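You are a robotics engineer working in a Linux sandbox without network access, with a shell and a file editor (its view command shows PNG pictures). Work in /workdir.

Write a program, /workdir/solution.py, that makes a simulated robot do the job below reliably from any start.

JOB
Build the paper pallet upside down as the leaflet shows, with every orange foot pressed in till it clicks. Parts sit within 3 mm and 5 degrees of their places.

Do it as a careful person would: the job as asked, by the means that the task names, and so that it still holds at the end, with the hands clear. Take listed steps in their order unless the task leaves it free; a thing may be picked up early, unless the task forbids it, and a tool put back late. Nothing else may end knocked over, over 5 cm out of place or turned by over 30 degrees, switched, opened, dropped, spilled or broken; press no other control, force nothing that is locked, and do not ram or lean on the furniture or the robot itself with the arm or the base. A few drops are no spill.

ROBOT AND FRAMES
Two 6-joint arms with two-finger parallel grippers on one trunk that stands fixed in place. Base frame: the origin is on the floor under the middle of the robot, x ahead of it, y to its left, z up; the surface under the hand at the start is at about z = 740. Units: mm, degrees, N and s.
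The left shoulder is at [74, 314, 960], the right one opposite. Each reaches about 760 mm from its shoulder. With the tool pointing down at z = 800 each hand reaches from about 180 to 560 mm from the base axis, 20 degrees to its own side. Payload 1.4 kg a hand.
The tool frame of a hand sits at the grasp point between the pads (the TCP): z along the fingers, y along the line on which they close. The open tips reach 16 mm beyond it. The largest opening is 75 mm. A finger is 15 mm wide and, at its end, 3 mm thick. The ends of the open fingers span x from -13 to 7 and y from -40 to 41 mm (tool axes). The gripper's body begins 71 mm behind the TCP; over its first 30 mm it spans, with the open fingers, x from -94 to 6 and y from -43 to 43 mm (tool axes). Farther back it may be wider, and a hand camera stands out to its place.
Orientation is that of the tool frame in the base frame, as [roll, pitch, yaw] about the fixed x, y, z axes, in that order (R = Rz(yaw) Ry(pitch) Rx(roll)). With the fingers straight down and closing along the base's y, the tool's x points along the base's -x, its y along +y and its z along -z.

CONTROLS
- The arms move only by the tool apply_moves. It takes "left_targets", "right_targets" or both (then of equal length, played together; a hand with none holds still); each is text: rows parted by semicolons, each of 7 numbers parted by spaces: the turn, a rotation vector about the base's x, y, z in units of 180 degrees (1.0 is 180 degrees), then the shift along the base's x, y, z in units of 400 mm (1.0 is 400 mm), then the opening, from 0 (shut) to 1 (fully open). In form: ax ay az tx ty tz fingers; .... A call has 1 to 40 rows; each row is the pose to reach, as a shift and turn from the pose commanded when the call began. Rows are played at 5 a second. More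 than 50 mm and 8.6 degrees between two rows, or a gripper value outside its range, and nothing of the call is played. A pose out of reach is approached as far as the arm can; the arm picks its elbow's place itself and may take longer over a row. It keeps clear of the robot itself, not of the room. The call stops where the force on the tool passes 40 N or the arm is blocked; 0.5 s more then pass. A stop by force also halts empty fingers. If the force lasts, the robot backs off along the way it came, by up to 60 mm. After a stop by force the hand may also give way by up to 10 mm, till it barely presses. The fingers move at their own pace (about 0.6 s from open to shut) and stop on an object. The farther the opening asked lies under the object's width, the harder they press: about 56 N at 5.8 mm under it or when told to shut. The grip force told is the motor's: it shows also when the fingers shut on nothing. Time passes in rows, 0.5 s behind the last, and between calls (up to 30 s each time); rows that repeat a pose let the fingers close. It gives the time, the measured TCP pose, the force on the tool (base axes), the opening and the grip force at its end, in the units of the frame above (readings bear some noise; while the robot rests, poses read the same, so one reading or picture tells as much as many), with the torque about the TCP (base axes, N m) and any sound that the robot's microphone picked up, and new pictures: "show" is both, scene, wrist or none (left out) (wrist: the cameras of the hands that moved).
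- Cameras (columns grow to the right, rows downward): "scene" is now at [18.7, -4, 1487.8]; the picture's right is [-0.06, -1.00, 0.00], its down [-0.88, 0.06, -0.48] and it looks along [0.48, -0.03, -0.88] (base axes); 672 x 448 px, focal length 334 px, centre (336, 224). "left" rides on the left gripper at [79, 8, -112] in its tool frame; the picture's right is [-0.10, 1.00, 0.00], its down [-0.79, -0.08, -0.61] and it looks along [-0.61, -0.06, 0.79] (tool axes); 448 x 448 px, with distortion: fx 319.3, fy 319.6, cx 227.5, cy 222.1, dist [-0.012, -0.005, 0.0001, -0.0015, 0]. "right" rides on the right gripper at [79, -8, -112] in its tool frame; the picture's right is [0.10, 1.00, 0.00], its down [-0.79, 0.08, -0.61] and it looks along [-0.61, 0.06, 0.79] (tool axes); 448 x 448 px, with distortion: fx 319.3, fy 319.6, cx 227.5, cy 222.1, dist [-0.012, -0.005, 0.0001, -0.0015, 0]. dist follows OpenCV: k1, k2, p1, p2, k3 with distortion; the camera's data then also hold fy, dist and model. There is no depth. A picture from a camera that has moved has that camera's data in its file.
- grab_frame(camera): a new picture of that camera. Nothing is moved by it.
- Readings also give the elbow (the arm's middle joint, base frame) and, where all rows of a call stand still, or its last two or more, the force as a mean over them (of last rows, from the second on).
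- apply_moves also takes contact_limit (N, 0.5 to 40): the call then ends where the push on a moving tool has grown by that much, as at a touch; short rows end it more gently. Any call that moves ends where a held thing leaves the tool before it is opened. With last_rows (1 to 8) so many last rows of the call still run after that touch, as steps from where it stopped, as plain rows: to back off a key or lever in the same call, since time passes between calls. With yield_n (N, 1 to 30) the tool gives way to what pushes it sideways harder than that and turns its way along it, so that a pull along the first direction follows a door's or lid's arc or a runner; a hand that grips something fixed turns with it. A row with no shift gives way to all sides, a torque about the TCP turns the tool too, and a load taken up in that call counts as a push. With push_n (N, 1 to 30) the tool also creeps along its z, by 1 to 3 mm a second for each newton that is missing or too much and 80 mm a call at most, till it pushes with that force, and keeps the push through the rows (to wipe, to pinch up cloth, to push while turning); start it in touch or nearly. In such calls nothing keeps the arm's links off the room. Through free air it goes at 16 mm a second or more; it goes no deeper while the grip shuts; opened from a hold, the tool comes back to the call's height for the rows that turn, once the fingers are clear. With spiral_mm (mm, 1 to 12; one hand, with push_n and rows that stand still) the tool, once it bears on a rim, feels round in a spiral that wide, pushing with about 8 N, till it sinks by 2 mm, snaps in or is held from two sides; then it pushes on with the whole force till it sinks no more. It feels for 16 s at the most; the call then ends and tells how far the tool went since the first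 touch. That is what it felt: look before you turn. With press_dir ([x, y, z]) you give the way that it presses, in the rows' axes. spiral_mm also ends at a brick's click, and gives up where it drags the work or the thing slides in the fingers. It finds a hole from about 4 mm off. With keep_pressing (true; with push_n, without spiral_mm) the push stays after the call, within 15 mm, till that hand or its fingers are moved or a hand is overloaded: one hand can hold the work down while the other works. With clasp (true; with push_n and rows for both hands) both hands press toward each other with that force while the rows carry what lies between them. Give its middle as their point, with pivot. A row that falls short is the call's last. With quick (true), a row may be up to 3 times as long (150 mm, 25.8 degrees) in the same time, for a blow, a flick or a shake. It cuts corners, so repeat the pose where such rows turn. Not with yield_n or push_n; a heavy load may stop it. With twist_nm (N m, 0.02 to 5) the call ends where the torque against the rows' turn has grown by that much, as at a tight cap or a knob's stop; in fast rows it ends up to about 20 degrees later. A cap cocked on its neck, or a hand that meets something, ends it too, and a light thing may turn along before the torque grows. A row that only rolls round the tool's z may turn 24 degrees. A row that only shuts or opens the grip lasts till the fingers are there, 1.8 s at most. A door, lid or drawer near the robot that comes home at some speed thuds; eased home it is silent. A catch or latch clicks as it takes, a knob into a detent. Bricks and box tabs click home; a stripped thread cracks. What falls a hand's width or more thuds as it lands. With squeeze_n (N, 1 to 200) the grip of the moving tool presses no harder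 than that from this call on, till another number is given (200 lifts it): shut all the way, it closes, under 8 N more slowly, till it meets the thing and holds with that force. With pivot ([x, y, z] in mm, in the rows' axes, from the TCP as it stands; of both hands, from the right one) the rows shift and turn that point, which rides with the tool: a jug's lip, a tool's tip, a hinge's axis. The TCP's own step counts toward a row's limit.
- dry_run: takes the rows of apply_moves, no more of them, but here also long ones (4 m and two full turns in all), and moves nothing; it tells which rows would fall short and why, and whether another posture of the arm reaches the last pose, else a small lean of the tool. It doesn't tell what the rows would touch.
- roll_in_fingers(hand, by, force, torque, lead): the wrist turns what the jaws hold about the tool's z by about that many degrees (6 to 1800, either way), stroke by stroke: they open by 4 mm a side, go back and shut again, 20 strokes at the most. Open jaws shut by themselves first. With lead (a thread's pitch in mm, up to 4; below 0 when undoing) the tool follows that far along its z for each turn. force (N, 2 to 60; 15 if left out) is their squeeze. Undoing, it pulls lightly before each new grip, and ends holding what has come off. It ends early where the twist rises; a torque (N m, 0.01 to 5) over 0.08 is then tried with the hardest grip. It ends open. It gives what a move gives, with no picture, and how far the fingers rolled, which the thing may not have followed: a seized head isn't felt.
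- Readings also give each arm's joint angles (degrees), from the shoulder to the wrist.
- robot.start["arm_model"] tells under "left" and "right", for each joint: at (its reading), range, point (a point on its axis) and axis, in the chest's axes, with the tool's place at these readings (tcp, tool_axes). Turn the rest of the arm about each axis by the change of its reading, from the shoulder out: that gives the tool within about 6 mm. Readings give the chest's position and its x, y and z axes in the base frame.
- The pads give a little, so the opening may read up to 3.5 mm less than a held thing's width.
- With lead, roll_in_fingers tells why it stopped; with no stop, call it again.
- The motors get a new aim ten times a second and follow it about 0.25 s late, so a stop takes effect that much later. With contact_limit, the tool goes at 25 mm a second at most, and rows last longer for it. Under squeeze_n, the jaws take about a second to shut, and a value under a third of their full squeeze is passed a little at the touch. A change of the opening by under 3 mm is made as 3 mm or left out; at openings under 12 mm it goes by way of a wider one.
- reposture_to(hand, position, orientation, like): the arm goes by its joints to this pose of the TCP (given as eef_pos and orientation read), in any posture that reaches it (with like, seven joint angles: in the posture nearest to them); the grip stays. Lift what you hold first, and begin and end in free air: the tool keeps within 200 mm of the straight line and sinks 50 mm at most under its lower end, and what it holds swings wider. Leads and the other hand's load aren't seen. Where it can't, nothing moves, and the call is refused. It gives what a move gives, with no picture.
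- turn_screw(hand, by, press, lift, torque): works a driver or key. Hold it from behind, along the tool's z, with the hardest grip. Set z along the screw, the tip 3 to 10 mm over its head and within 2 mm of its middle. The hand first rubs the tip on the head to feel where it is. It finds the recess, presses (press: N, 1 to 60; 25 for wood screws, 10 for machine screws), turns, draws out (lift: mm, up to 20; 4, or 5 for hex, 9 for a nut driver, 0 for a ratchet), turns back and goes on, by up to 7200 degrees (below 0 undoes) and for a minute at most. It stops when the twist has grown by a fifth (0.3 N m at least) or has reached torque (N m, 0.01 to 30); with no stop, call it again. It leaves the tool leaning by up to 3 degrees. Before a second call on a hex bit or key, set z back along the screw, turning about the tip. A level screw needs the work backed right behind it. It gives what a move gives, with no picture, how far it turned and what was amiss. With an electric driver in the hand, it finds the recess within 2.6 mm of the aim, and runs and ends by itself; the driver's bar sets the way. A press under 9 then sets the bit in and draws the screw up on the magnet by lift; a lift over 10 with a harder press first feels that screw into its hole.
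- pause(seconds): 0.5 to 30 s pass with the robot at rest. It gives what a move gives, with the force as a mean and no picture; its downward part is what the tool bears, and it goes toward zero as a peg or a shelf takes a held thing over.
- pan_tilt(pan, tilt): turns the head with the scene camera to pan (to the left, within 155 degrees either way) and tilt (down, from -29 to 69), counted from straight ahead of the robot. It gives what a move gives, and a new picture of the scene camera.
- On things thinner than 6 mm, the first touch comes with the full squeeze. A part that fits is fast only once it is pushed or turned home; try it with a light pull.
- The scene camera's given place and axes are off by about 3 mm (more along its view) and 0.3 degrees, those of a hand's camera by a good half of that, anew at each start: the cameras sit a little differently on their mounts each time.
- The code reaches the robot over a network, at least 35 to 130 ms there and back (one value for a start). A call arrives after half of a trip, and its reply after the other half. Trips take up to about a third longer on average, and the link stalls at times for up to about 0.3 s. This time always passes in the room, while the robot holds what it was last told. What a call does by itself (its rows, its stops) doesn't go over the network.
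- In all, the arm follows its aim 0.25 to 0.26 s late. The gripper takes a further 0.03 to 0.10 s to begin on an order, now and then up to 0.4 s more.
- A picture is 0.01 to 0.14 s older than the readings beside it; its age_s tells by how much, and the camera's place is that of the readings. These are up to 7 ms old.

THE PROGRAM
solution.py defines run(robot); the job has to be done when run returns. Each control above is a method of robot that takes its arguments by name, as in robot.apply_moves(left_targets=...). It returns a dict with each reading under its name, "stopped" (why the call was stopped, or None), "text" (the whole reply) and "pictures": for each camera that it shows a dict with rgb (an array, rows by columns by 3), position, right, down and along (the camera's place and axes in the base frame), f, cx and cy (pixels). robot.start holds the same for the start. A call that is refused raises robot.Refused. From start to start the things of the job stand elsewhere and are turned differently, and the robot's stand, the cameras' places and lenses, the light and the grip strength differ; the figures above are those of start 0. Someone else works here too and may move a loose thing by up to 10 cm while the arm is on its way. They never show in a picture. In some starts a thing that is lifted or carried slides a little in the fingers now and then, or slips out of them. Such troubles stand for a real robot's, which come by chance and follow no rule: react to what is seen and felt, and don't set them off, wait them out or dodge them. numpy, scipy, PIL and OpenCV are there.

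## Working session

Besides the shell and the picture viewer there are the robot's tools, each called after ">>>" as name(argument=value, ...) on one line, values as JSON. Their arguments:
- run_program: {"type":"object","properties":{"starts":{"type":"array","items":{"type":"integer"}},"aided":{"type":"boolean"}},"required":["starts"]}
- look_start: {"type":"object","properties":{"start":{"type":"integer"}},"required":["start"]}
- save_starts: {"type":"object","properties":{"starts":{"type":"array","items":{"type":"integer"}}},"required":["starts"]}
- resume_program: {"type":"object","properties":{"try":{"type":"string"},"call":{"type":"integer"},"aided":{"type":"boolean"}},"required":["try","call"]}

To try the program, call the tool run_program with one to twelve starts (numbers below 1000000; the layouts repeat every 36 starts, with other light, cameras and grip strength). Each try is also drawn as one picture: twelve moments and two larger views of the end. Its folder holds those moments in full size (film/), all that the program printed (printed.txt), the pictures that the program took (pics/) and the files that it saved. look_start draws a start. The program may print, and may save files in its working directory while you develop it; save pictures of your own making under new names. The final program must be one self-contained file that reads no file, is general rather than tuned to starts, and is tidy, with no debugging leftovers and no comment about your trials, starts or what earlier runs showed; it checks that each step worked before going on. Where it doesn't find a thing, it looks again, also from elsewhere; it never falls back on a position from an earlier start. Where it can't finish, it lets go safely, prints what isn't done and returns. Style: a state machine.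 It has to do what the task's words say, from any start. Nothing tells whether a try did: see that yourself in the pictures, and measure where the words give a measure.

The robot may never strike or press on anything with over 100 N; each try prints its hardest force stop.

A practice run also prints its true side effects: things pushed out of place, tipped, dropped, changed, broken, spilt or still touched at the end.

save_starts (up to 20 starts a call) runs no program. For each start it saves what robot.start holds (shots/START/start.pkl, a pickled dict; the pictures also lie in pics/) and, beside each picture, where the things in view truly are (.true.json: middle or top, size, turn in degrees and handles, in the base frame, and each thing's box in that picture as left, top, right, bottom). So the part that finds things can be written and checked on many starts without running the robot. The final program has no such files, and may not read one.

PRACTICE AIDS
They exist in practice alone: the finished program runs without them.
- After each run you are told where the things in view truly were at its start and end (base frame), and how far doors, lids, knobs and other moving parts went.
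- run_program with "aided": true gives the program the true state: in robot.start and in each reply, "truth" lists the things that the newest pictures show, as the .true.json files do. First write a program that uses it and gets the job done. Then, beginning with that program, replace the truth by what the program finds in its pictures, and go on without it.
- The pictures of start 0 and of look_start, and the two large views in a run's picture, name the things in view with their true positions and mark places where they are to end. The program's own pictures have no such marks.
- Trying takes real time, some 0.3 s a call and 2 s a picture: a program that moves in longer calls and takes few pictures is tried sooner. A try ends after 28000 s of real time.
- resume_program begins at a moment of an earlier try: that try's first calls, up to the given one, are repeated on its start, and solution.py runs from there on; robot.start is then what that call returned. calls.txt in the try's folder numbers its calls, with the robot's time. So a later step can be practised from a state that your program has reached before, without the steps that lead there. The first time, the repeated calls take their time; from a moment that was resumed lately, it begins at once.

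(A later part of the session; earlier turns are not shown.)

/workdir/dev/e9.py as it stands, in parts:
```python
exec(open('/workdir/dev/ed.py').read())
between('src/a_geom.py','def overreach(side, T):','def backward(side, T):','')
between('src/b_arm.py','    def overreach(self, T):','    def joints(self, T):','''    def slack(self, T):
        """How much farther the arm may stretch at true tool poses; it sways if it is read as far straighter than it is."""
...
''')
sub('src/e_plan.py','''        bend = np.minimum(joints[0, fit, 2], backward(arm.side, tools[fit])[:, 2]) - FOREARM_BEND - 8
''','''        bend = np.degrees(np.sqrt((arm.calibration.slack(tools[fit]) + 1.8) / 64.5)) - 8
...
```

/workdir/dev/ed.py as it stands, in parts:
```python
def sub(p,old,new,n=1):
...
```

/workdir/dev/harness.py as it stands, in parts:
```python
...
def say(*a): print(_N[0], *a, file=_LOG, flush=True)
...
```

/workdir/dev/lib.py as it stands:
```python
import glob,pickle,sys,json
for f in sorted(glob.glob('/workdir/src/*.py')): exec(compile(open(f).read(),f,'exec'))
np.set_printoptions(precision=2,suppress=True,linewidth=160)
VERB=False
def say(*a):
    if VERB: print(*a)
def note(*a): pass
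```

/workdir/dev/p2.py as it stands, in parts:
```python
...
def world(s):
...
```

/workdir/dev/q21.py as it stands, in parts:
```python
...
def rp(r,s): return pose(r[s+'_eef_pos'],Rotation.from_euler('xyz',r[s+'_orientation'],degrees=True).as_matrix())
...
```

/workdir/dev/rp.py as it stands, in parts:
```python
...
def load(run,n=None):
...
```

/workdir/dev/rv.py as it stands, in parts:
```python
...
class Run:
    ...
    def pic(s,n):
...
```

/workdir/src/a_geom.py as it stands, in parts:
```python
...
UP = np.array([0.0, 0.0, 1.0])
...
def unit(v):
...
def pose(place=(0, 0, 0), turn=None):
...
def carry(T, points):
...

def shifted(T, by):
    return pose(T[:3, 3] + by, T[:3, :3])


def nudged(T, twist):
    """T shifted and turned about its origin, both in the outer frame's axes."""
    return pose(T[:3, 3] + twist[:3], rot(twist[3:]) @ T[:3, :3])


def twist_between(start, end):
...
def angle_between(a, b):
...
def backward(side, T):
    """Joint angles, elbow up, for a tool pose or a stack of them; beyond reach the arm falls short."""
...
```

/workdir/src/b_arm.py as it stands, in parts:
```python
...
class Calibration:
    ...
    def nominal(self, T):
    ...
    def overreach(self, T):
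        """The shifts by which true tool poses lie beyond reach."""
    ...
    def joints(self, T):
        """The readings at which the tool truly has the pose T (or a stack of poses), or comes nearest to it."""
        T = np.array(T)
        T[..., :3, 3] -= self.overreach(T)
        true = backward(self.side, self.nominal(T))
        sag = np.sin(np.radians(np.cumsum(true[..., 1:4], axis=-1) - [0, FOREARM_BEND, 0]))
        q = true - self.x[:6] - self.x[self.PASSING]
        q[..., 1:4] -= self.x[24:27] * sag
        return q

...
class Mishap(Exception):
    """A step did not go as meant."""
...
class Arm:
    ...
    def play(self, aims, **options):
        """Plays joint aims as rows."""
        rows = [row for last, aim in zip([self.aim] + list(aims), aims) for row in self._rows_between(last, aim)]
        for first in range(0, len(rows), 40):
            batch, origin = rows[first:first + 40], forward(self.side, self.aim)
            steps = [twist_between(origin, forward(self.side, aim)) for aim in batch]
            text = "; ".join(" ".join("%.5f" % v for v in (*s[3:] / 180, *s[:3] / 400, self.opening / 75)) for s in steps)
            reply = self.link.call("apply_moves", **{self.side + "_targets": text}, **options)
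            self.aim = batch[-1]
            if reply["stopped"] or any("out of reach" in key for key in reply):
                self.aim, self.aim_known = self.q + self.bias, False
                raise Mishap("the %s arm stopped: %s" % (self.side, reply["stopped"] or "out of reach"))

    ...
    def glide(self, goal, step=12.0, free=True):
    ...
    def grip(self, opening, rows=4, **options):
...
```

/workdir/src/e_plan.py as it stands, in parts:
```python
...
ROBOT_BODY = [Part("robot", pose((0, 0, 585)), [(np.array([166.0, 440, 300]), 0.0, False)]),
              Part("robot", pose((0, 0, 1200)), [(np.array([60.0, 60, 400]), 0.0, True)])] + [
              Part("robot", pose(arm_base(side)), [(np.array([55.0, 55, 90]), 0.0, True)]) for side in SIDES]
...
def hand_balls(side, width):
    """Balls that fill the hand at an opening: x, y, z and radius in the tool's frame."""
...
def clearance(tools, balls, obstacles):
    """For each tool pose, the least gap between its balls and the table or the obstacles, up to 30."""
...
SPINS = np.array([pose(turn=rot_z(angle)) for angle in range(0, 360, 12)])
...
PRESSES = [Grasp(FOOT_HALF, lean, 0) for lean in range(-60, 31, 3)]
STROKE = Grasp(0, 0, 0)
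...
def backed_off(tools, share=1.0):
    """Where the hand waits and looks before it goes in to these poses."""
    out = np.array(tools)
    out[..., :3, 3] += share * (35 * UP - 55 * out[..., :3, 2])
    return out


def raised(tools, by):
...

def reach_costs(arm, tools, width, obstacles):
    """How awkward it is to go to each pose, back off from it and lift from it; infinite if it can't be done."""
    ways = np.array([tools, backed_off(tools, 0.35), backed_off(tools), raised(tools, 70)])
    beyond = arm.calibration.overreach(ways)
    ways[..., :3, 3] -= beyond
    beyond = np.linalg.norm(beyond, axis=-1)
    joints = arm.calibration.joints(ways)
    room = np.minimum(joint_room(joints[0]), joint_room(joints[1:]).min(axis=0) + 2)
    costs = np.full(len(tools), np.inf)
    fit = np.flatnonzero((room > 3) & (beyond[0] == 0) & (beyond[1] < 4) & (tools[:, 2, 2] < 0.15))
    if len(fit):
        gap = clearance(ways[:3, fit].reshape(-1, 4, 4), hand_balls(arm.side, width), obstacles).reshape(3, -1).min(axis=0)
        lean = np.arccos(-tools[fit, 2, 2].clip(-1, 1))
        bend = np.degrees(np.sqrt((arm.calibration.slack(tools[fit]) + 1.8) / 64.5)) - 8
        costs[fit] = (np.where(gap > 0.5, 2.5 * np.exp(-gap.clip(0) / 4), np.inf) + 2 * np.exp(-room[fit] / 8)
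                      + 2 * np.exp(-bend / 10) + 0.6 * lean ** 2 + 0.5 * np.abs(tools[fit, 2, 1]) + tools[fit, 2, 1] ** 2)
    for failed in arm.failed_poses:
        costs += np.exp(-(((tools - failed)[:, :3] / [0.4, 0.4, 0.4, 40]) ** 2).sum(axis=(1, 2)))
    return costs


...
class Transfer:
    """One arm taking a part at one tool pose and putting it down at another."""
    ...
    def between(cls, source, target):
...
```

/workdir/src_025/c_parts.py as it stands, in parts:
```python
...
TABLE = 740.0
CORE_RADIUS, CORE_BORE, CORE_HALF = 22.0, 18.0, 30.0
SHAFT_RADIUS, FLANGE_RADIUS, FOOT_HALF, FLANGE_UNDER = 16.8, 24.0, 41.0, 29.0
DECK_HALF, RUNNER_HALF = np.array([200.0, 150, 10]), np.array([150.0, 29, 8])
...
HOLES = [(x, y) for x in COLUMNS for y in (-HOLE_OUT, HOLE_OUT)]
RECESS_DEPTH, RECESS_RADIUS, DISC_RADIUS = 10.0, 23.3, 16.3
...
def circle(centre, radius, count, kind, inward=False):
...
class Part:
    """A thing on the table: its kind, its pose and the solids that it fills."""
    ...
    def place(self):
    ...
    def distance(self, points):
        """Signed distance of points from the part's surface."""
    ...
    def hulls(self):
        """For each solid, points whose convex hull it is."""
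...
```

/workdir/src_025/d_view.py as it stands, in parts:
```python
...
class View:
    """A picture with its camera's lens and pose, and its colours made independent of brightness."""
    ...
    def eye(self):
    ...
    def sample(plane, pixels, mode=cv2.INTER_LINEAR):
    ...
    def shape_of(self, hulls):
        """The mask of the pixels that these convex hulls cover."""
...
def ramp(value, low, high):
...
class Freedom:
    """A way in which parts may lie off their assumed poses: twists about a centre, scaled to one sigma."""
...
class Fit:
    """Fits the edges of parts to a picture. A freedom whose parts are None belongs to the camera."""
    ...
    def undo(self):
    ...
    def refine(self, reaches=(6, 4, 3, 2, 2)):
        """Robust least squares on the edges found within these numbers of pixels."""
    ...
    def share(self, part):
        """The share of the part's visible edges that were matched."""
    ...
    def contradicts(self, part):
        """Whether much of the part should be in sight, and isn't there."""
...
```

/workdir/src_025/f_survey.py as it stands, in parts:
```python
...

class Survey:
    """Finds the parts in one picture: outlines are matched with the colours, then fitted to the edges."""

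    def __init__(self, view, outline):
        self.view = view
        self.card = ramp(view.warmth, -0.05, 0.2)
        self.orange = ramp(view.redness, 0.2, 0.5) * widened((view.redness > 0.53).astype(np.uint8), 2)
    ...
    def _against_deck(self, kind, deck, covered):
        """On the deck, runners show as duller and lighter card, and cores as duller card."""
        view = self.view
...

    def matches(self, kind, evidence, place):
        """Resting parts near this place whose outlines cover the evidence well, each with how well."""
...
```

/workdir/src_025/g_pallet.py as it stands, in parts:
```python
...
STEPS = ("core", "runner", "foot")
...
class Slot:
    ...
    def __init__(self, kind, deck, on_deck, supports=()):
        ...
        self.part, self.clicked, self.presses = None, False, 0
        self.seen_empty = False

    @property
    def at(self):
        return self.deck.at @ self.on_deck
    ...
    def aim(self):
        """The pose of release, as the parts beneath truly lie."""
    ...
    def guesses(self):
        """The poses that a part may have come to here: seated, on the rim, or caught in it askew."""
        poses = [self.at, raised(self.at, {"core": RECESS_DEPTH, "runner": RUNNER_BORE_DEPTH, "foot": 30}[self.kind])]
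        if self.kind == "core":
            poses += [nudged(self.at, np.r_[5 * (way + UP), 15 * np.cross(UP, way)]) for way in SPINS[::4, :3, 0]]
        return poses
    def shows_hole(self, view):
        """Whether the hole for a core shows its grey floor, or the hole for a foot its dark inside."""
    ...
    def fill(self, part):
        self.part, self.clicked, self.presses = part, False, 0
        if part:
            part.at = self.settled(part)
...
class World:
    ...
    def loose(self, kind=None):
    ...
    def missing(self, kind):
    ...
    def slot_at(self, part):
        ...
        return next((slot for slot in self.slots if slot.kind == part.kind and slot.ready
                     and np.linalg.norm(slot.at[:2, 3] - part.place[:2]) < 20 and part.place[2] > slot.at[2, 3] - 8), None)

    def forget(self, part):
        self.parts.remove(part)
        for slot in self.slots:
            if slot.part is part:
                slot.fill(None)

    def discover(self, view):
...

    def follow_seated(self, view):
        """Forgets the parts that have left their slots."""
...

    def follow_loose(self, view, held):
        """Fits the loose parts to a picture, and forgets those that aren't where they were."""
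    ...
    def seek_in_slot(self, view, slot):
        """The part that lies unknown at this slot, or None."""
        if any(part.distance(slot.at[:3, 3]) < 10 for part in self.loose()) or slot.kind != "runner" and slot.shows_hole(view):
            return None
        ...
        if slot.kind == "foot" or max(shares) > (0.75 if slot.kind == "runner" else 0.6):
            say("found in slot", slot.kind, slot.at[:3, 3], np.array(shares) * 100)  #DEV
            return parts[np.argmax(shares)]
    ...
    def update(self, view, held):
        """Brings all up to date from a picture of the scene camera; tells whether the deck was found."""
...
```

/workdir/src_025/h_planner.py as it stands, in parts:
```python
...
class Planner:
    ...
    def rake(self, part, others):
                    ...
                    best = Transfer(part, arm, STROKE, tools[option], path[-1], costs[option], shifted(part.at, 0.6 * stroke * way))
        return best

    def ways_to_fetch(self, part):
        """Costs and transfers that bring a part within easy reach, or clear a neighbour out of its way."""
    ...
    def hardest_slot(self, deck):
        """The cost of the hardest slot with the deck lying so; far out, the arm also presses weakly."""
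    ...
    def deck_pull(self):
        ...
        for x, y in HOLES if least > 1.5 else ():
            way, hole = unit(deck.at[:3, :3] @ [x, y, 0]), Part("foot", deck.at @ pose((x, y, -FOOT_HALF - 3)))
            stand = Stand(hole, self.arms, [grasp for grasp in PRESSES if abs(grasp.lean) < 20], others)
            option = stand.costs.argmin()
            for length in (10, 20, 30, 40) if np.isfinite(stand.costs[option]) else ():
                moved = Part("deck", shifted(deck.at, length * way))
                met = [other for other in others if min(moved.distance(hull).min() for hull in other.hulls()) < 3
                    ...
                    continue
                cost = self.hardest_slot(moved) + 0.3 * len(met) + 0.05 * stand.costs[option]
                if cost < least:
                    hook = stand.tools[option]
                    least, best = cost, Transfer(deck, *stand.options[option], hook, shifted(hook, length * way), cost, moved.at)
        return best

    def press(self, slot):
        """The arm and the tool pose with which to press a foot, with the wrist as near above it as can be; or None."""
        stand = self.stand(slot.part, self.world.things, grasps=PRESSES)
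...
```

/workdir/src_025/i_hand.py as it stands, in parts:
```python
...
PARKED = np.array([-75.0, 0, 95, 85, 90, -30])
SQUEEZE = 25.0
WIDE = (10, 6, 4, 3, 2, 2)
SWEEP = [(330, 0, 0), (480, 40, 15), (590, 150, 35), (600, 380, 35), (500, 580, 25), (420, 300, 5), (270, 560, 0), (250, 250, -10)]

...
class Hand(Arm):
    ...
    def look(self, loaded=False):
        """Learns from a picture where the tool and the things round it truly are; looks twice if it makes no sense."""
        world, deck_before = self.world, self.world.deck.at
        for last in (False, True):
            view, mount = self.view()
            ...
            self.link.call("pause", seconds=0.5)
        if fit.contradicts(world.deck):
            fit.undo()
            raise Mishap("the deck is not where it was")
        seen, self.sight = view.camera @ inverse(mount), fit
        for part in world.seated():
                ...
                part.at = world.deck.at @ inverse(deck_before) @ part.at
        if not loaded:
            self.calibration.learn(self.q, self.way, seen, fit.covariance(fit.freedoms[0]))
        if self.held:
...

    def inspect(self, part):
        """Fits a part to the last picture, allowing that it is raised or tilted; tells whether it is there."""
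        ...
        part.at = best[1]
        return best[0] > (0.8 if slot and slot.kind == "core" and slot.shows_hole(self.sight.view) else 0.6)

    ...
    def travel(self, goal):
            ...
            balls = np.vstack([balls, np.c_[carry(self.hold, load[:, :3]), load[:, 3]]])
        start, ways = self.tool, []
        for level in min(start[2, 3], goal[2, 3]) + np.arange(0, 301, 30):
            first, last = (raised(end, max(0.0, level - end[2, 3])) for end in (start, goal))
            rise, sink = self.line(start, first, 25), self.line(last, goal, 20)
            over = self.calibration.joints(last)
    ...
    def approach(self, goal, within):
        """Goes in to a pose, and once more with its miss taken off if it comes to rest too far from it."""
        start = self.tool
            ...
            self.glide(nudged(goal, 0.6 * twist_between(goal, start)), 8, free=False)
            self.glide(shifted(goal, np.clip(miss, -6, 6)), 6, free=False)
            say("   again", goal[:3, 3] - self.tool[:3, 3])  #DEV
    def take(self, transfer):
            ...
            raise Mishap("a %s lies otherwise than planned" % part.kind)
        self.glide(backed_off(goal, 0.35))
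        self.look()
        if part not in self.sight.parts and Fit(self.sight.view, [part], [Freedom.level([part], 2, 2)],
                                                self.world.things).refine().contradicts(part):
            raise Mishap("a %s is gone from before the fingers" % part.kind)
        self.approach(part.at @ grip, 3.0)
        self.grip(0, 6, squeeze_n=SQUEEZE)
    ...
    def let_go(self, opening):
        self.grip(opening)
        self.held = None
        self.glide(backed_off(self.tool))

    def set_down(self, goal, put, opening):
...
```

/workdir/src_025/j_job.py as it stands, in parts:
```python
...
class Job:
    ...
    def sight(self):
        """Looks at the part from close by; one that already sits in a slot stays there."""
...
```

```bash
cd /workdir && awk '$1>=136 && $1<=156' runs/025_start39/log.txt | cut -c1-170 | grep -v "fit "; awk '$1>=118 && $1<=127' runs/025_start36/log.txt | cut -c1-330 | grep -v "fit "; python dev/q21.py runs/025_start36 122 127;  python dev/q21.py runs/025_start39 145 151; python dev/ov.py runs/025_start39 138-153 .66
```

```text
137    look d21/21 r50/50 r59/59 [ 0.7 -0.4 -1.3 -0.  -0.1 -0.1]
137    peck 1 [ 3.7 -3.1 -1.7  0.2 -0.7  0. ] [-1.7 -1.7] [ 5.1 -3.5  0. ]
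137       truth [541.0, -40.0, 780.0] tilt 1 mine-truth [ 3.9 -3.7 -1.7] my tilt 0.7 deck [443.0, 127.0] -94.0
139 == check
140    look d26/26 r76/76 r89/89 c51/53 [ 0.   0.7 -0.9  0.1  0.1  0.1]
140       truth [541.0, -40.0, 780.0] tilt 0 mine-truth [-0.1 -0.5 -0.1] my tilt 0.0 deck [443.0, 127.0] -94.0
140 == survey
142 deck 0.5106562413097322 1.0
142    world [443.0, 127.0, 750.0] -94.0 [ 5.4 -0.1] missing [0, 0, 0] bad [('foot', [636.0, 490.0, 761.0], ([608.0, 474.0, 781.0], 0))]
142 == plan
142 PLAN runner left [ 472.8 -142.5  748. ] -> [460.2 286.4 812. ] slot a-30 l-36 s0 k0 2.8
142 == sight
144    look d20/21 r81/84 r113/115 r110/119 c16/16 [-1.6 -1.6  1.3 -0.1  0.  -0.3]
144 == take
144    found [0. 0. 0. 0. 0. 0.] gap 4.3
146    look d14/14 r53/54 r122/124 r50/58 c5/5 [ 2.3  1.4  0.9 -0.1 -0.   0.2]
147    approach [-1.6  1.  -2.4]
149    CALL apply_moves {} {'stopped': 'stopped in row 4 (left hand): the force on the tool passed its limit at 40 N (the readings are from after the stop); the commanded
149 TROUBLE the left arm stopped: stopped in row 4 (left hand): the force on the tool passed its limit at 40 N (the readings are from after the stop); the commanded pose 
149 == recover
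150 == survey
152 deck 0.5194757143461857 1.0
152    world [443.0, 127.0, 750.0] -94.0 [ 5.4 -0.1] missing [0, 0, 0] bad [('foot', [636.0, 490.0, 761.0], ([608.0, 474.0, 781.0], 0))]
152 == plan
152 PLAN runner left [ 472.2 -137.5  748. ] -> [460.2 286.4 812. ] slot a-60 l-27 s0 k0 4.3
152 == sight
154    look d20/20 r137/141 r131/133 c4/4 [-1.6 -0.9  0.7 -0.   0.1 -0.2]
154 == take
154    found [-0.  -0.6  0.   0.   0.  -0. ] gap 4.2
156    look d16/16 r27/28 r137/149 r68/71 [ 1.1  0.9  0.1  0.  -0.   0.1]
118    look d72/77 [-1.  -1.  -0.7  0.   0.1 -0.2]
118    way [-0.8  0.6  0. ] [ 0.8  0.  -0.6]
120    look d44/47 r11/11 [ 1.1  1.   0.1  0.  -0.1  0.2]
120    hover 0 miss [ 2.6  4.4  1.9  0.2 -1.   0.1] error [0.8 2.5 0.1 0.3 0.2 0. ] [ 1.6 -0.5  2.5]
120       truth [575.0, -37.0, 800.0] tilt 11 mine-truth [ 2.  -1.9 -0.3] my tilt 12.7 deck [468.0, -40.0] -93.0
122    look d40/42 r13/13 [ 0.3 -0.1  0.2 -0.  -0.1  0. ]
122    hover 1 miss [-0.7 -0.6 -2.4  0.4  0.3  0. ] error [-0.5  2.6 -2.5  0.3  0.4  0.1] [0.3 0.  2.6]
122       truth [572.0, -42.0, 796.0] tilt 10 mine-truth [ 2.3 -1.9 -0.5] my tilt 11.6 deck [468.0, -40.0] -93.0
124    look d25/31 r13/13 [ 1.4  0.  -0.3 -0.1 -0.2  0.1]
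124    peck 1 [ 3.7 -1.9 -1.7 -0.8 -0.6 -0. ] [-1.7 -1.7] [-6.7  4.7 -0.2]
124       truth [578.0, -44.0, 780.0] tilt 1 mine-truth [ 3.5 -3.2 -1.7] my tilt 1.0 deck [468.0, -40.0] -93.0
125    CALL apply_moves {} {'left hand out of reach, approached as far as the arm can': "row 1 (row 1: the arm can't take that pose from this posture; short by 0.0 mm and 3.0 degrees)"}
125 TROUBLE the left arm stopped: out of reach
125 == recover
126 == set_aside
123 left elbow aims [62.85 60.65 58.33 55.88 53.27 50.47 50.47] aim [33.7  66.75 50.47 25.39 88.95  1.3 ] read-aim [-0.3  -2.55  2.93 -3.19 -0.65  0.5 ] F [-6.7, 4.7, -0.2] 
125 left elbow aims [50.47 50.47 50.47 50.47 50.47] aim [33.7  66.75 50.47 25.39 88.95  1.3 ] read-aim [-0.4  -2.65  2.83 -3.19 -0.75  0.5 ] F [2.6, -1.4, -0.2] 
126 left elbow aims [50.47 49.38 48.55 47.56 46.39 46.39] aim [33.69 61.89 46.39 32.61 89.18  1.22] read-aim [-0.29 -0.99  8.21 -7.71 -0.88  0.58] F [-0.5, 0.6, -3.2] 
145 left elbow aims [50.13 50.12 47.87 47.6  47.18 46.61 46.61] aim [ 54.6   67.39  46.61  43.   118.76  46.65] read-aim [ 0.3  -1.79  1.89  0.3  -0.46  0.45] F [-4.9, 5.8, 0.9] 
147 left elbow aims [46.32 46.17 45.98 45.74 45.47 45.15 45.15] aim [ 54.16  71.53  45.15  40.06 117.58  45.83] read-aim [ 0.44 -1.93  1.85  0.14  0.62  0.47] F [-4.7, 4.8, 1.0] 
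148 left elbow aims [45.15 47.5  47.89 48.21 48.21] aim [ 54.93  65.92  48.21  43.3  117.77  47.44] read-aim [-0.03  1.48  0.39 -1.1   0.43 -0.64] F [2.3, -3.2, -2.3] 
149 left elbow aims [48.21 48.18 48.69 48.69 48.69] aim [ 54.7   71.06  48.69  39.13 117.59  45.9 ] read-aim [ 0.1  -1.86 -0.09  2.17  0.61  0.9 ] F [-1.1, 1.4, 1.2] stopped in row 4 
150 left elbow aims [48.76 47.25 46.56 45.71 44.69 44.69] aim [ 54.8   64.41  44.69  48.09 118.37  46.99] read-aim [ 0.    1.89  0.91 -0.59 -0.17 -0.19] F [-0.5, 1.6, -1.6] 
```

View /workdir/dev/a.png

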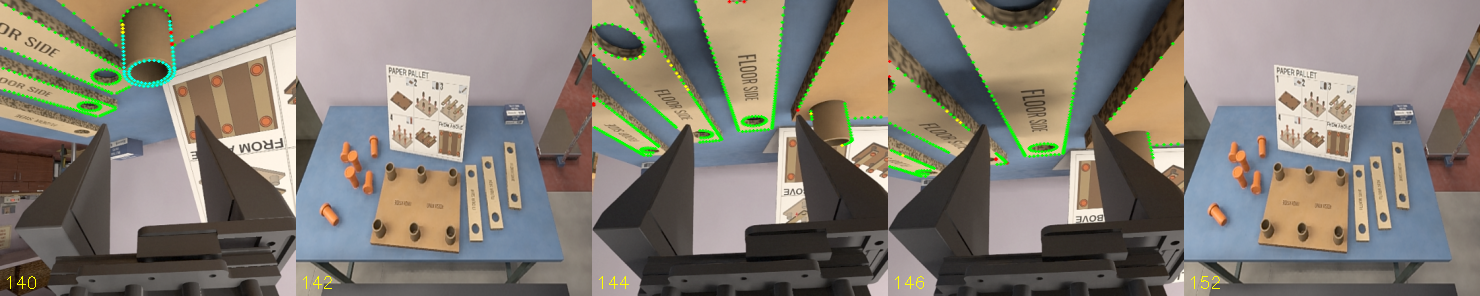

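```bash
cd /workdir && cat > dev/r8.py <<'EOF'
__name__='x'
exec(open('/workdir/dev/q21.py').read()); import re
A=[]
for run in sorted(glob.glob('runs/02[45]_*')):
    t=open(run+'/log.txt').read()
    for a,b in re.findall(r'approach \[(.*?)\]\n\d+\s+again \[(.*?)\]\n\d+\s+(?:CALL.*\n\d+\s+)?gripped',t): A.append(np.r_[np.array(a.split(),float),np.array(b.split(),float)])
A=np.array(A); A=A[np.abs(A).max(axis=1)<10]; print(len(A),'rms first',np.sqrt((A[:,:3]**2).mean(0)),'again',np.sqrt((A[:,3:]**2).mean(0)),'slope',(A[:,:3]*A[:,3:]).sum(0)/(A[:,:3]**2).sum(0))
for run in ('51','53','59','60','63','44','54'):
    run='runs/025_start'+run; N,C=pickle.load(open(run+'/notes.pkl','rb'))
    for n,(name,a,r) in enumerate(C[:45],1):
        k=[k for k in r if 'out of reach' in k]
        if k:
            s=k[0].split()[0]; T=rp(r,s); print(run[-2:],n,s,T[:3,3],'z',T[:3,2],'x',T[:3,0],'gap',clearance(raised(T,30)[None],hand_balls(s,0),ROBOT_BODY),r[k[0]][:150])
EOF
python dev/r8.py; grep -h "PULL" runs/025_*/log.txt
```

```text
84 rms first [2.31 2.15 2.35] again [2.03 1.22 1.75] slope [-0.5  -0.21 -0.31]
51 24 left [248.4  97.1 768.9] z [ 0.15 -0.12 -0.98] x [-0.69  0.7  -0.19] gap [0.58] row 15 (row 15: the arm would meet the robot's body; short by 4.0 mm and 0.0 degrees)
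53 24 left [243.3 -77.  772.3] z [ 0.16 -0.23 -0.96] x [-0.54  0.79 -0.28] gap [1.12] row 13 (row 13: the arm would meet the robot's body; short by 9.0 mm and 2.0 degrees)
53 44 left [266.2 162.6 769.2] z [ 0.17 -0.13 -0.98] x [-0.84  0.5  -0.21] gap [-1.02] row 10 (row 10: the arm would meet the robot's body; short by 7.0 mm and 0.0 degrees)
59 25 right [ 251.2 -122.7  769. ] z [ 0.12  0.17 -0.98] x [-0.75 -0.63 -0.2 ] gap [-0.85] row 4 (row 4: the arm would meet the robot's body; short by 6.0 mm and 1.0 degrees)
60 24 left [241.9  54.4 770.4] z [ 0.13 -0.19 -0.97] x [-0.61  0.76 -0.23] gap [0.07] row 14 (row 14: the arm would meet the robot's body; short by 4.0 mm and 0.0 degrees)
18 PULL right [418.5 -24.7 764. ] [-40.    0.1   0. ] 2.0
18 PULL left [400.1 175.2 763.7] [-22.4  33.1   0. ] 1.0
18 PULL left [283.8  75.7 763.7] [-34.8  19.8   0. ] 1.2
18 PULL left [279.4 -47.1 763.9] [-34.9 -19.5   0. ] 1.7
27 PULL right [269.  -51.1 763.7] [-17.4  -9.9   0. ] 2.1
38 PULL left [280.4 158.6 763.5] [-15.4  12.8   0. ] 1.8
47 PULL left [278.9 160.3 763.5] [-15.4  12.8   0. ] 1.8
18 PULL right [418.4 -97.3 763.9] [-40.   -1.9   0. ] 0.5
18 PULL right [288.3 -95.  763.7] [-34.  -21.1   0. ] 1.4
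28 PULL left [278.1 106.6 763.7] [-15.9  12.1   0. ] 1.2
18 PULL left [277.6  44.7 763.7] [-34.2  20.7   0. ] 1.3
18 PULL right [ 529. -206.  764.] [ 23.6 -18.6   0. ] 0.9
```

```bash
cd /workdir && cat > dev/e10.py <<'EOF'
exec(open('/workdir/dev/ed.py').read())
# 1 deck pull
between('src/h_planner.py','''            way, hole = unit(deck.at''','''                moved = Part("deck"''','''            way, hole = unit(deck.at[:3, :3] @ [x, y, 0]), Part("foot", deck.at @ pose((x, y, -FOOT_HALF - 3)))
            hooks = [(arm, np.vstack([grasp.tools(hole, arm.side) for grasp in PRESSES if abs(grasp.lean) < 20])) for arm in self.arms]
            for length in (10, 20, 30, 40):
''')
between('src/h_planner.py','''                cost = self.hardest_slot(moved) + 0.3''','''        return best

    def press(''','''                cost = self.hardest_slot(moved) + 0.3 * len(met)
                for arm, tools in hooks if cost < least else ():
                    ends = tools + pose((length + 25) * way) - np.eye(4)
                    costs = cost + 0.03 * (reach_costs(arm, tools, 0, others) + reach_costs(arm, ends, 0, others))
                    if costs.min() < least:
                        least, hook = costs.min(), tools[costs.argmin()]
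                        best = Transfer(deck, arm, STROKE, hook, shifted(hook, length * way), least, moved.at)
''')
sub('src/h_planner.py','ends = tools + pose((length + 25) * way) - np.eye(4)','ends = shifted(tools, (length + 25) * way)')
sub('src/a_geom.py','''def shifted(T, by):
    return pose(T[:3, 3] + by, T[:3, :3])
''','''def shifted(T, by):
    out = np.array(T)
    out[..., :3, 3] += by
    return out


def raised(T, by):
    return shifted(T, by * UP)
''')
between('src/e_plan.py','    out = np.array(tools)\n    out[..., :3, 3] += share','def reach_costs(','''    return shifted(tools, share * (35 * UP - 55 * tools[..., :3, 2]))


''')
sub('src/b_arm.py','''        T = np.array(T)
        T[..., :3, 3] -= self.overreach(T)
        true = backward(self.side, self.nominal(T))
''','''        true = backward(self.side, self.nominal(shifted(T, -self.overreach(T))))
''')
# 3 carry height
sub('src/i_hand.py','''        start, ways = self.tool, []
        for level in min(start[2, 3], goal[2, 3]) + np.arange(0, 301, 30):
''','''        start, ways = self.tool, []
        lowest = CARRY_HEIGHT if self.held and self.held.kind == "runner" else min(start[2, 3], goal[2, 3])
        for level in lowest + np.arange(0, 301, 30):
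''')
sub('src/i_hand.py','''SQUEEZE = 25.0
''','''SQUEEZE = 25.0
CARRY_HEIGHT = TABLE + 165  # A runner that tips in the fingers still passes over the cores.
''')
# 4 take
between('src/i_hand.py','''        self.glide(backed_off(goal, 0.35))
        self.look()
        if part not in''','''        self.approach(part.at @ grip, 3.0)''','''        before = self.match(part)
        self.glide(backed_off(goal, 0.35))
        self.look()
        if self.match(part) < 0.7 * before:
            raise Mishap("a %s is gone from before the fingers" % part.kind)
''')
sub('src/i_hand.py','''    def inspect(self, part):''','''    def match(self, part):
        """The share of a part's edges that the last picture bears out."""
        guess, others = Part(part.kind, part.at), [thing for thing in self.world.things if thing is not part]
        return Fit(self.sight.view, [guess], [Freedom.level([guess], 1.5, 1.5)], others).refine((4, 3, 2)).share(guess)

    def inspect(self, part):''')
# 5 look
sub('src/i_hand.py','''        world, deck_before = self.world, self.world.deck.at
        for last in (False, True):''','''        world, deck_before, trust = self.world, self.world.deck.at, self.calibration.P.copy()
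        for last in (False, True):''')
sub('src/i_hand.py','''        if fit.contradicts(world.deck):
            fit.undo()
            raise Mishap("the deck is not where it was")
        seen,''','''        vague = last and fit.matched.sum() < 50
        if vague or fit.contradicts(world.deck):
            fit.undo()
            self.calibration.P = trust
        if fit.contradicts(world.deck):
            raise Mishap("the deck is not where it was")
        seen,''')
sub('src/i_hand.py','''        if not loaded:
            self.calibration.learn''','''        if not loaded and not vague:
            self.calibration.learn''')
# 6 play
sub('src/b_arm.py','''            if reply["stopped"] or any("out of reach" in key for key in reply):
                self.aim, self.aim_known = self.q + self.bias, False
''','''            short = any("out of reach" in key for key in reply)
            if reply["stopped"] or short:
                self.aim, self.aim_known = self.q + self.bias, False
            if reply["stopped"] or short and np.abs(steps).max() > 0.01:
''')
sub('src/i_hand.py','''        self.grip(opening)
        self.held = None
''','''        self.held = None
        self.grip(opening)
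''')
# 7 approach
sub('src/i_hand.py','np.clip(miss, -6, 6)), 6','np.clip(0.65 * miss, -6, 6)), 6')
sub('src/i_hand.py','once more with its miss taken off','once more with most of its miss taken off')
EOF
python dev/e10.py && python dev/build.py && grep -n "raised(np\|raised(poses\|raised(at\|raised(\[" src/*.py | cut -c1-140
```

```text
2354 lines
src/h_planner.py:56:                if clearance(raised(at, 15)[None], part_balls(Part(kind, at)), others)[0] > 12]
src/h_planner.py:131:            gaps = clearance(raised(poses, 8), part_balls(part), others)
src/i_hand.py:318:                    self.glide(raised(poses[-1], -depth), 6, free=False)
```

```bash
cd /workdir && cat > dev/e11.py <<'EOF'
exec(open('/workdir/dev/ed.py').read())
between('src/f_survey.py','''        """On the deck, runners show as''','''    def matches(''','''        """On the deck, runners show as duller and lighter card, and cores as duller card with a dark bore."""
        view = self.view
        duller = ramp(np.median(view.redness[covered]) - view.redness, 0.02, 0.07)
        lighter = view.light - np.median(view.light[covered])
        looks = duller * (ramp(lighter, 0.0, 0.2) if kind == "runner" else ramp(-lighter, -0.25, -0.1))
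        looks = np.maximum(looks, ramp(-lighter, 0.55, 0.85) * (kind == "core"))
        empty = [hole for hole in np.c_[HOLES, np.zeros(6)] if shows_floor(view, carry(deck.at, hole))]
        mouths = view.shape_of(carry(deck.at, circle(hole + RECESS_DEPTH * UP, RECESS_RADIUS + 2, 16, 0)[:, :3]) for hole in empty)
        top = view.shape_of([deck.hulls()[0][1::2]])
        return np.where((mouths > 0) | (cv2.erode(top, np.ones((3, 3))) == 0), -0.1, 1.8 * looks - 0.8)

''')
sub('src/f_survey.py','''class Survey:''','''def shows_floor(view, floor):
    """Whether the grey floor of a hole in the deck is in sight."""
    return view.sample(view.warmth, view.pixels(floor + 5 * unit((floor - view.eye) * [1, 1, 0]))[None])[0] < 0.35


class Survey:''')
between('src/g_pallet.py','''        if self.kind == "core":
            poses += [nudged''','''    @property
    def ready(self):''','''        for out, up, tilt, ways in ((5, 5, 15, SPINS[::4]), (21, 4, 61, SPINS[::2])) if self.kind == "core" else ():
            poses += [nudged(self.at, np.r_[out * way + up * UP, tilt * np.cross(UP, way)]) for way in ways[:, :3, 0]]
        return poses

    def shows(self, view):
        """What the hole for a core or a foot shows: "hole" if it is plainly empty, "foot", or None."""
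        if self.kind == "core":
            return "hole" if shows_floor(view, self.at[:3, 3] - CORE_HALF * UP) else None
        top = raised(self.supports[0].part.at, RUNNER_HALF[2])
        pixels = view.pixels(np.vstack([np.r_[self.aim[:2, 3], top[2, 3]], carry(top, [(x, 18, 0) for x in (-70, 0, 70)])]))
        light, redness = view.sample(view.light, pixels), view.sample(view.redness, pixels)
        return "hole" if light[0] < np.median(light[1:]) - 1.05 else "foot" if redness[0] > 0.45 else None

''')
sub('src/g_pallet.py','''        self.seen_empty = False
''','''        self.seen_empty, self.best_match, self.alarms = False, 0.0, 0
''')
sub('src/g_pallet.py','''        self.part, self.clicked, self.presses = part, False, 0
''','''        self.part, self.clicked, self.presses, self.best_match = part, False, 0, 0.0
''')
sub('src/g_pallet.py','< 20 and part.place[2]','< 28 and part.place[2]')
sub('src/g_pallet.py','''        self.parts.remove(part)
        for slot in self.slots:
            if slot.part is part:
                slot.fill(None)
''','''        """Takes a part for missing, and all that rested on it for loose."""
        self.parts.remove(part)
        for slot in self.slots:
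            if slot.part is part or not all(support.part for support in slot.supports):
                slot.fill(None)
''')
between('src/g_pallet.py','''    def follow_seated(self, view):''','''    def follow_loose(''','''    def looks_seated(self, slot, view):
        """Whether the scene camera still shows the slot's part; a core under a runner shows only through the hole."""
        if slot.kind == "foot":
            return slot.shows(view) != "hole"
        if any(slot in other.supports for other in self.slots if other.part):
            holes = [other for other in self.slots if other.ready and np.allclose(other.on_deck[:2, 3], slot.on_deck[:2, 3])]
            return all(hole.shows(view) for hole in holes)
        part = Part(slot.kind, slot.part.at)
        others = [thing for thing in self.things if thing is not slot.part]
        fit = Fit(view, [part], [Freedom.level([part], 1.5, 1)], others).refine((3, 2, 2))
        slot.best_match = max(slot.best_match, fit.share(part))
        return fit.shown[0] < 12 or fit.share(part) > max(0.45, slot.best_match - 0.22)

    def follow_seated(self, view):
        """Forgets the parts that no longer look seated, unless their slots have often raised this alarm."""
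        for slot in self.slots[::-1]:
            if slot.part and slot.alarms < 3 and not self.looks_seated(slot, view):
                say("lost", slot.kind, slot.part.place, "seated", slot.best_match)  #DEV
                slot.alarms += 1
                self.forget(slot.part)

''')
between('src/g_pallet.py','''        if any(part.distance(slot.at[:3, 3]) < 10''','''            say("found in slot"''','''        if any(part.distance(slot.at[:3, 3]) < 10 for part in self.loose()):
            return None
        if slot.kind != "runner" and slot.shows(view) != {"core": None, "foot": "foot"}[slot.kind]:
            return None
        parts = [Part(slot.kind, at) for at in slot.guesses()]
        shares = [Fit(view, [part], [Freedom.level([part], 1.5, 1.5)], self.things).refine((2, 2)).share(part) for part in parts]
        shares[0] += 0.15
        if max(shares) > {"core": 0.55, "runner": 0.75, "foot": 0.0}[slot.kind]:
''')
sub('src/i_hand.py','slot.shows_hole(self.sight.view)','slot.shows(self.sight.view)')
EOF
python dev/e11.py && python dev/build.py && cat > dev/r9.py <<'EOF'
exec(open('/workdir/dev/rp.py').read())
VERB=True
for run,n,m in (('runs/025_start50',201,224),('runs/025_start50',224,224),('runs/025_start50',252,274),('runs/025_start53',289,289),('runs/025_start53',198,234)):
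    r=Run(run); job=load(run,n); W=job.world; print('---',run,n,m)
    if n!=m: 
        W0=job.world; v=View(r.pic(n)); v.camera=v.camera@W.scene_error; W.follow_seated(v)
    W.update(View(r.pic(m)),[])
    print('missing',[W.missing(k) for k in STEPS],'loose',[(p.kind,p.place.round(),round(angle_between(p.axis,UP))) for p in W.loose() if p.kind!='foot'])
    print('truth',[(t['centre'],t['tilt']) for t in r.C[m-1][2]['truth'] if t['name']=='pallet core' and t['tilt']%180])
EOF
python dev/r9.py | cut -c1-330; cat dev/s5.py | head -20
```

```text
2374 lines
--- runs/025_start50 201 224
deck 0.3943806814233426 1.0
lost core [365.46 -76.58 780.  ] seated 0.7488038277511959
lost core [584.74 -76.98 780.  ] seated 0.7597765363128491
lost runner [ 451.98 -351.2   748.  ] [162.] [0.]
found in slot core [584.78 -77.2  780.  ] [60.56 63.78 45.01 44.67 24.01 26.09 23.39 21.03 32.17 44.69 73.07 26.36 15.55 18.71 15.77 43.83 23.19 19.81 18.44 23.52 38.55 15.4  19.4   6.11 38.32]
found in slot core [364.78 -76.6  780.  ] [62.61 68.38 36.23 26.39 20.18 29.59 17.65 21.95 29.83 45.34 31.82 19.7  16.18 11.16 14.26 20.12 18.34 35.91 33.21 13.5  17.36 13.64 22.06 10.61 33.33]
found runner [528.55 -86.09 748.  ] [0. 0. 1.] 0.8
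missing [0, 0, 0] loose [('runner', array([ 561., -586.,  748.]), 0), ('core', array([609., -73., 784.]), 61), ('core', array([366., -75., 790.]), 0), ('runner', array([529., -86., 748.]), 0)]
truth [([566.0, -41.0, 781.0], 90)]
--- runs/025_start50 224 224
deck 0.02188599395105939 1.0
lost core [584.41 -77.14 780.  ] seated 0.0
missing [1, 0, 0] loose [('runner', array([474., -77., 812.]), 0), ('runner', array([ 558., -584.,  748.]), 0)]
truth [([566.0, -41.0, 781.0], 90)]
--- runs/025_start50 252 274
lost core [584.41 -77.14 780.  ] seated 0.0
deck 4.322135433814424 1.0
lost core [ 362.13 -233.07  780.  ] seated 0.7552742616033752
lost core [ 581.13 -234.75  780.  ] seated 0.7959527824620574
lost runner [ 558.76 -585.79  748.  ] [162.] [0.]
found in slot core [ 581.67 -234.9   780.  ] [69.83 53.86 81.95 67.96 56.92 23.85 23.21 24.66 24.68 45.69 23.47 10.7   9.46 10.9  12.16 26.52 27.72 22.59 26.34 10.93  8.98  9.8   8.6  14.07 17.74]
found in slot core [ 361.68 -232.79  780.  ] [33.09 22.07 25.09 15.   20.31 10.61 23.48 14.05 14.29 21.75 12.5  19.7  13.1  19.96 60.54 45.79 27.81 40.93 32.74 22.59  9.2   8.91 11.89 12.83 22.36]
found in slot core [583.2  -74.91 780.  ] [15.   41.25  0.   57.5  43.75 27.5   0.    0.    0.    0.    0.    4.92 12.6  13.77  2.89 32.68  4.5   0.    0.    0.   17.73  2.35 15.87  3.06  0.  ]
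found runner [ 434.75 -447.07  748.  ] [0. 0. 1.] 0.92
missing [0, 0, 0] loose [('runner', array([474., -77., 812.]), 0), ('core', array([ 584., -233.,  785.]), 15), ('core', array([ 354., -213.,  784.]), 61), ('core', array([587., -73., 785.]), 15), ('runner', array([ 435., -447.,  748.]), 0)]
truth [([353.0, -214.0, 784.0], 61), ([586.0, -236.0, 784.0], 13), ([565.0, -39.0, 781.0], 90)]
--- runs/025_start53 289 289
deck 0.8785135400522677 1.0
missing [1, 0, 0] loose [('runner', array([ 438., -479.,  748.]), 0), ('runner', array([ 473., -337.,  748.]), 0), ('runner', array([ 466., -171.,  748.]), 0)]
truth [([545.0, 147.0, 781.0], 90)]
--- runs/025_start53 198 234
deck 13.7998569285146 0.8984375
lost core [585.27 -76.67 780.  ] seated 0.781132075471698
lost core [599.48 141.48 780.  ] seated 0.7582037996545767
lost runner [ 474.   -509.57  748.  ] [162.] [0.]
found in slot core [585.03 -77.94 780.  ] [44.11 32.18 35.95 12.27 13.45 26.82 22.89 20.49 11.09 27.48 90.8  40.64 45.11 20.26  6.33 26.85  5.58 21.15 43.9  19.62 19.9   6.69 14.04 31.95 41.79]
found runner [573.64  21.77 768.  ] [0. 0. 1.] 0.65
missing [1, 0, 0] loose [('runner', array([ 470., -334.,  748.]), 0), ('runner', array([ 466., -172.,  748.]), 0), ('core', array([605., -81., 784.]), 61), ('runner', array([574.,  22., 768.]), 0)]
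truth [([607.0, -77.0, 783.0], 62), ([562.0, 146.0, 781.0], 90)]
# first surveys of all stored pictures against the truth
exec(open('/workdir/dev/rv.py').read())
D=pickle.load(open('data/scenes.pkl','rb')); pics=[(str(s),D[s]['pic'],D[s]['truth']) for s in sorted(D)]
for run in sorted(glob.glob('runs/0[2-9]*_*')):
    r=Run(run)
    if r.C[3][2].get('truth'): pics.append((run[5:],r.pic(4),r.C[3][2]['truth']))
for name,p,truth in pics[int(sys.argv[1])::2]:
    w=World(); w.update(View(p),[]); note=[]
    for t in truth:
        c=[q for q in w.things if q.kind==t['name'][7:]]; d=min([np.linalg.norm(q.place-t['centre']) for q in c] or [999])
        if d>11: note.append('%s %s off %.0f'%(t['name'][7:],t['centre'],d))
    if note or any(map(w.missing,STEPS)): print(name,[w.missing(k) for k in STEPS],note)
```

```bash
cd /workdir && wc -l src/*.py && ls dev && ls runs | tail -20
```

```text
   149 src/a_geom.py
   246 src/b_arm.py
   196 src/c_parts.py
   293 src/d_view.py
   164 src/e_plan.py
   165 src/f_survey.py
   248 src/g_pallet.py
   251 src/h_planner.py
   379 src/i_hand.py
   216 src/j_job.py
  2307 total
a.png
a1.py
b.png
b1.py
b2.py
b3.py
b4.py
build.py
c0.py
c1.py
c2.py
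cal1.pkl
cal1.py
cal2.py
cal3.py
cal4.py
e1.py
e10.py
e11.py
e2.py
e3.py
e4.py
e5.py
e6.py
e7.py
e8.py
e9.py
ed.py
far.py
g0.py
h1.py
h2.py
harness.py
hv.py
hv2.py
k0.py
lg.py
lib.py
lib0.py
mont.py
ov.py
p1.py
p2.py
p3.py
p4.py
p5.py
p6.py
p7.py
p8.py
p9.py
q1.py
q10.py
q11.py
q12.py
q13.py
q14.py
q15.py
q16.py
q17.py
q18.py
q19.py
q2.py
q20.py
q21.py
q22.py
q23.py
q24.py
q25.py
q26.py
q27.py
q28.py
q29.py
q3.py
q4.py
q5.py
q6.py
q7.py
q8.py
q9.py
r1.py
r2.py
r3.py
r4.py
r5.py
r6.py
r7.py
r8.py
r9.py
rp.py
rv.py
s1.py
s2.py
s3.py
s4.py
s5.py
sheet.py
smoke.py
st.py
t1.py
t2.py
t3.py
t4.py
t5.py
t6.py
top.py
v0.py
x0.py
x1.py
x2.py
x3.py
024_start19
024_start20
024_start21
024_start22
024_start3
024_start5
024_start7
025_start36
025_start39
025_start44
025_start46
025_start50
025_start51
025_start52
025_start53
025_start54
025_start59
025_start60
025_start63
026_start54
```

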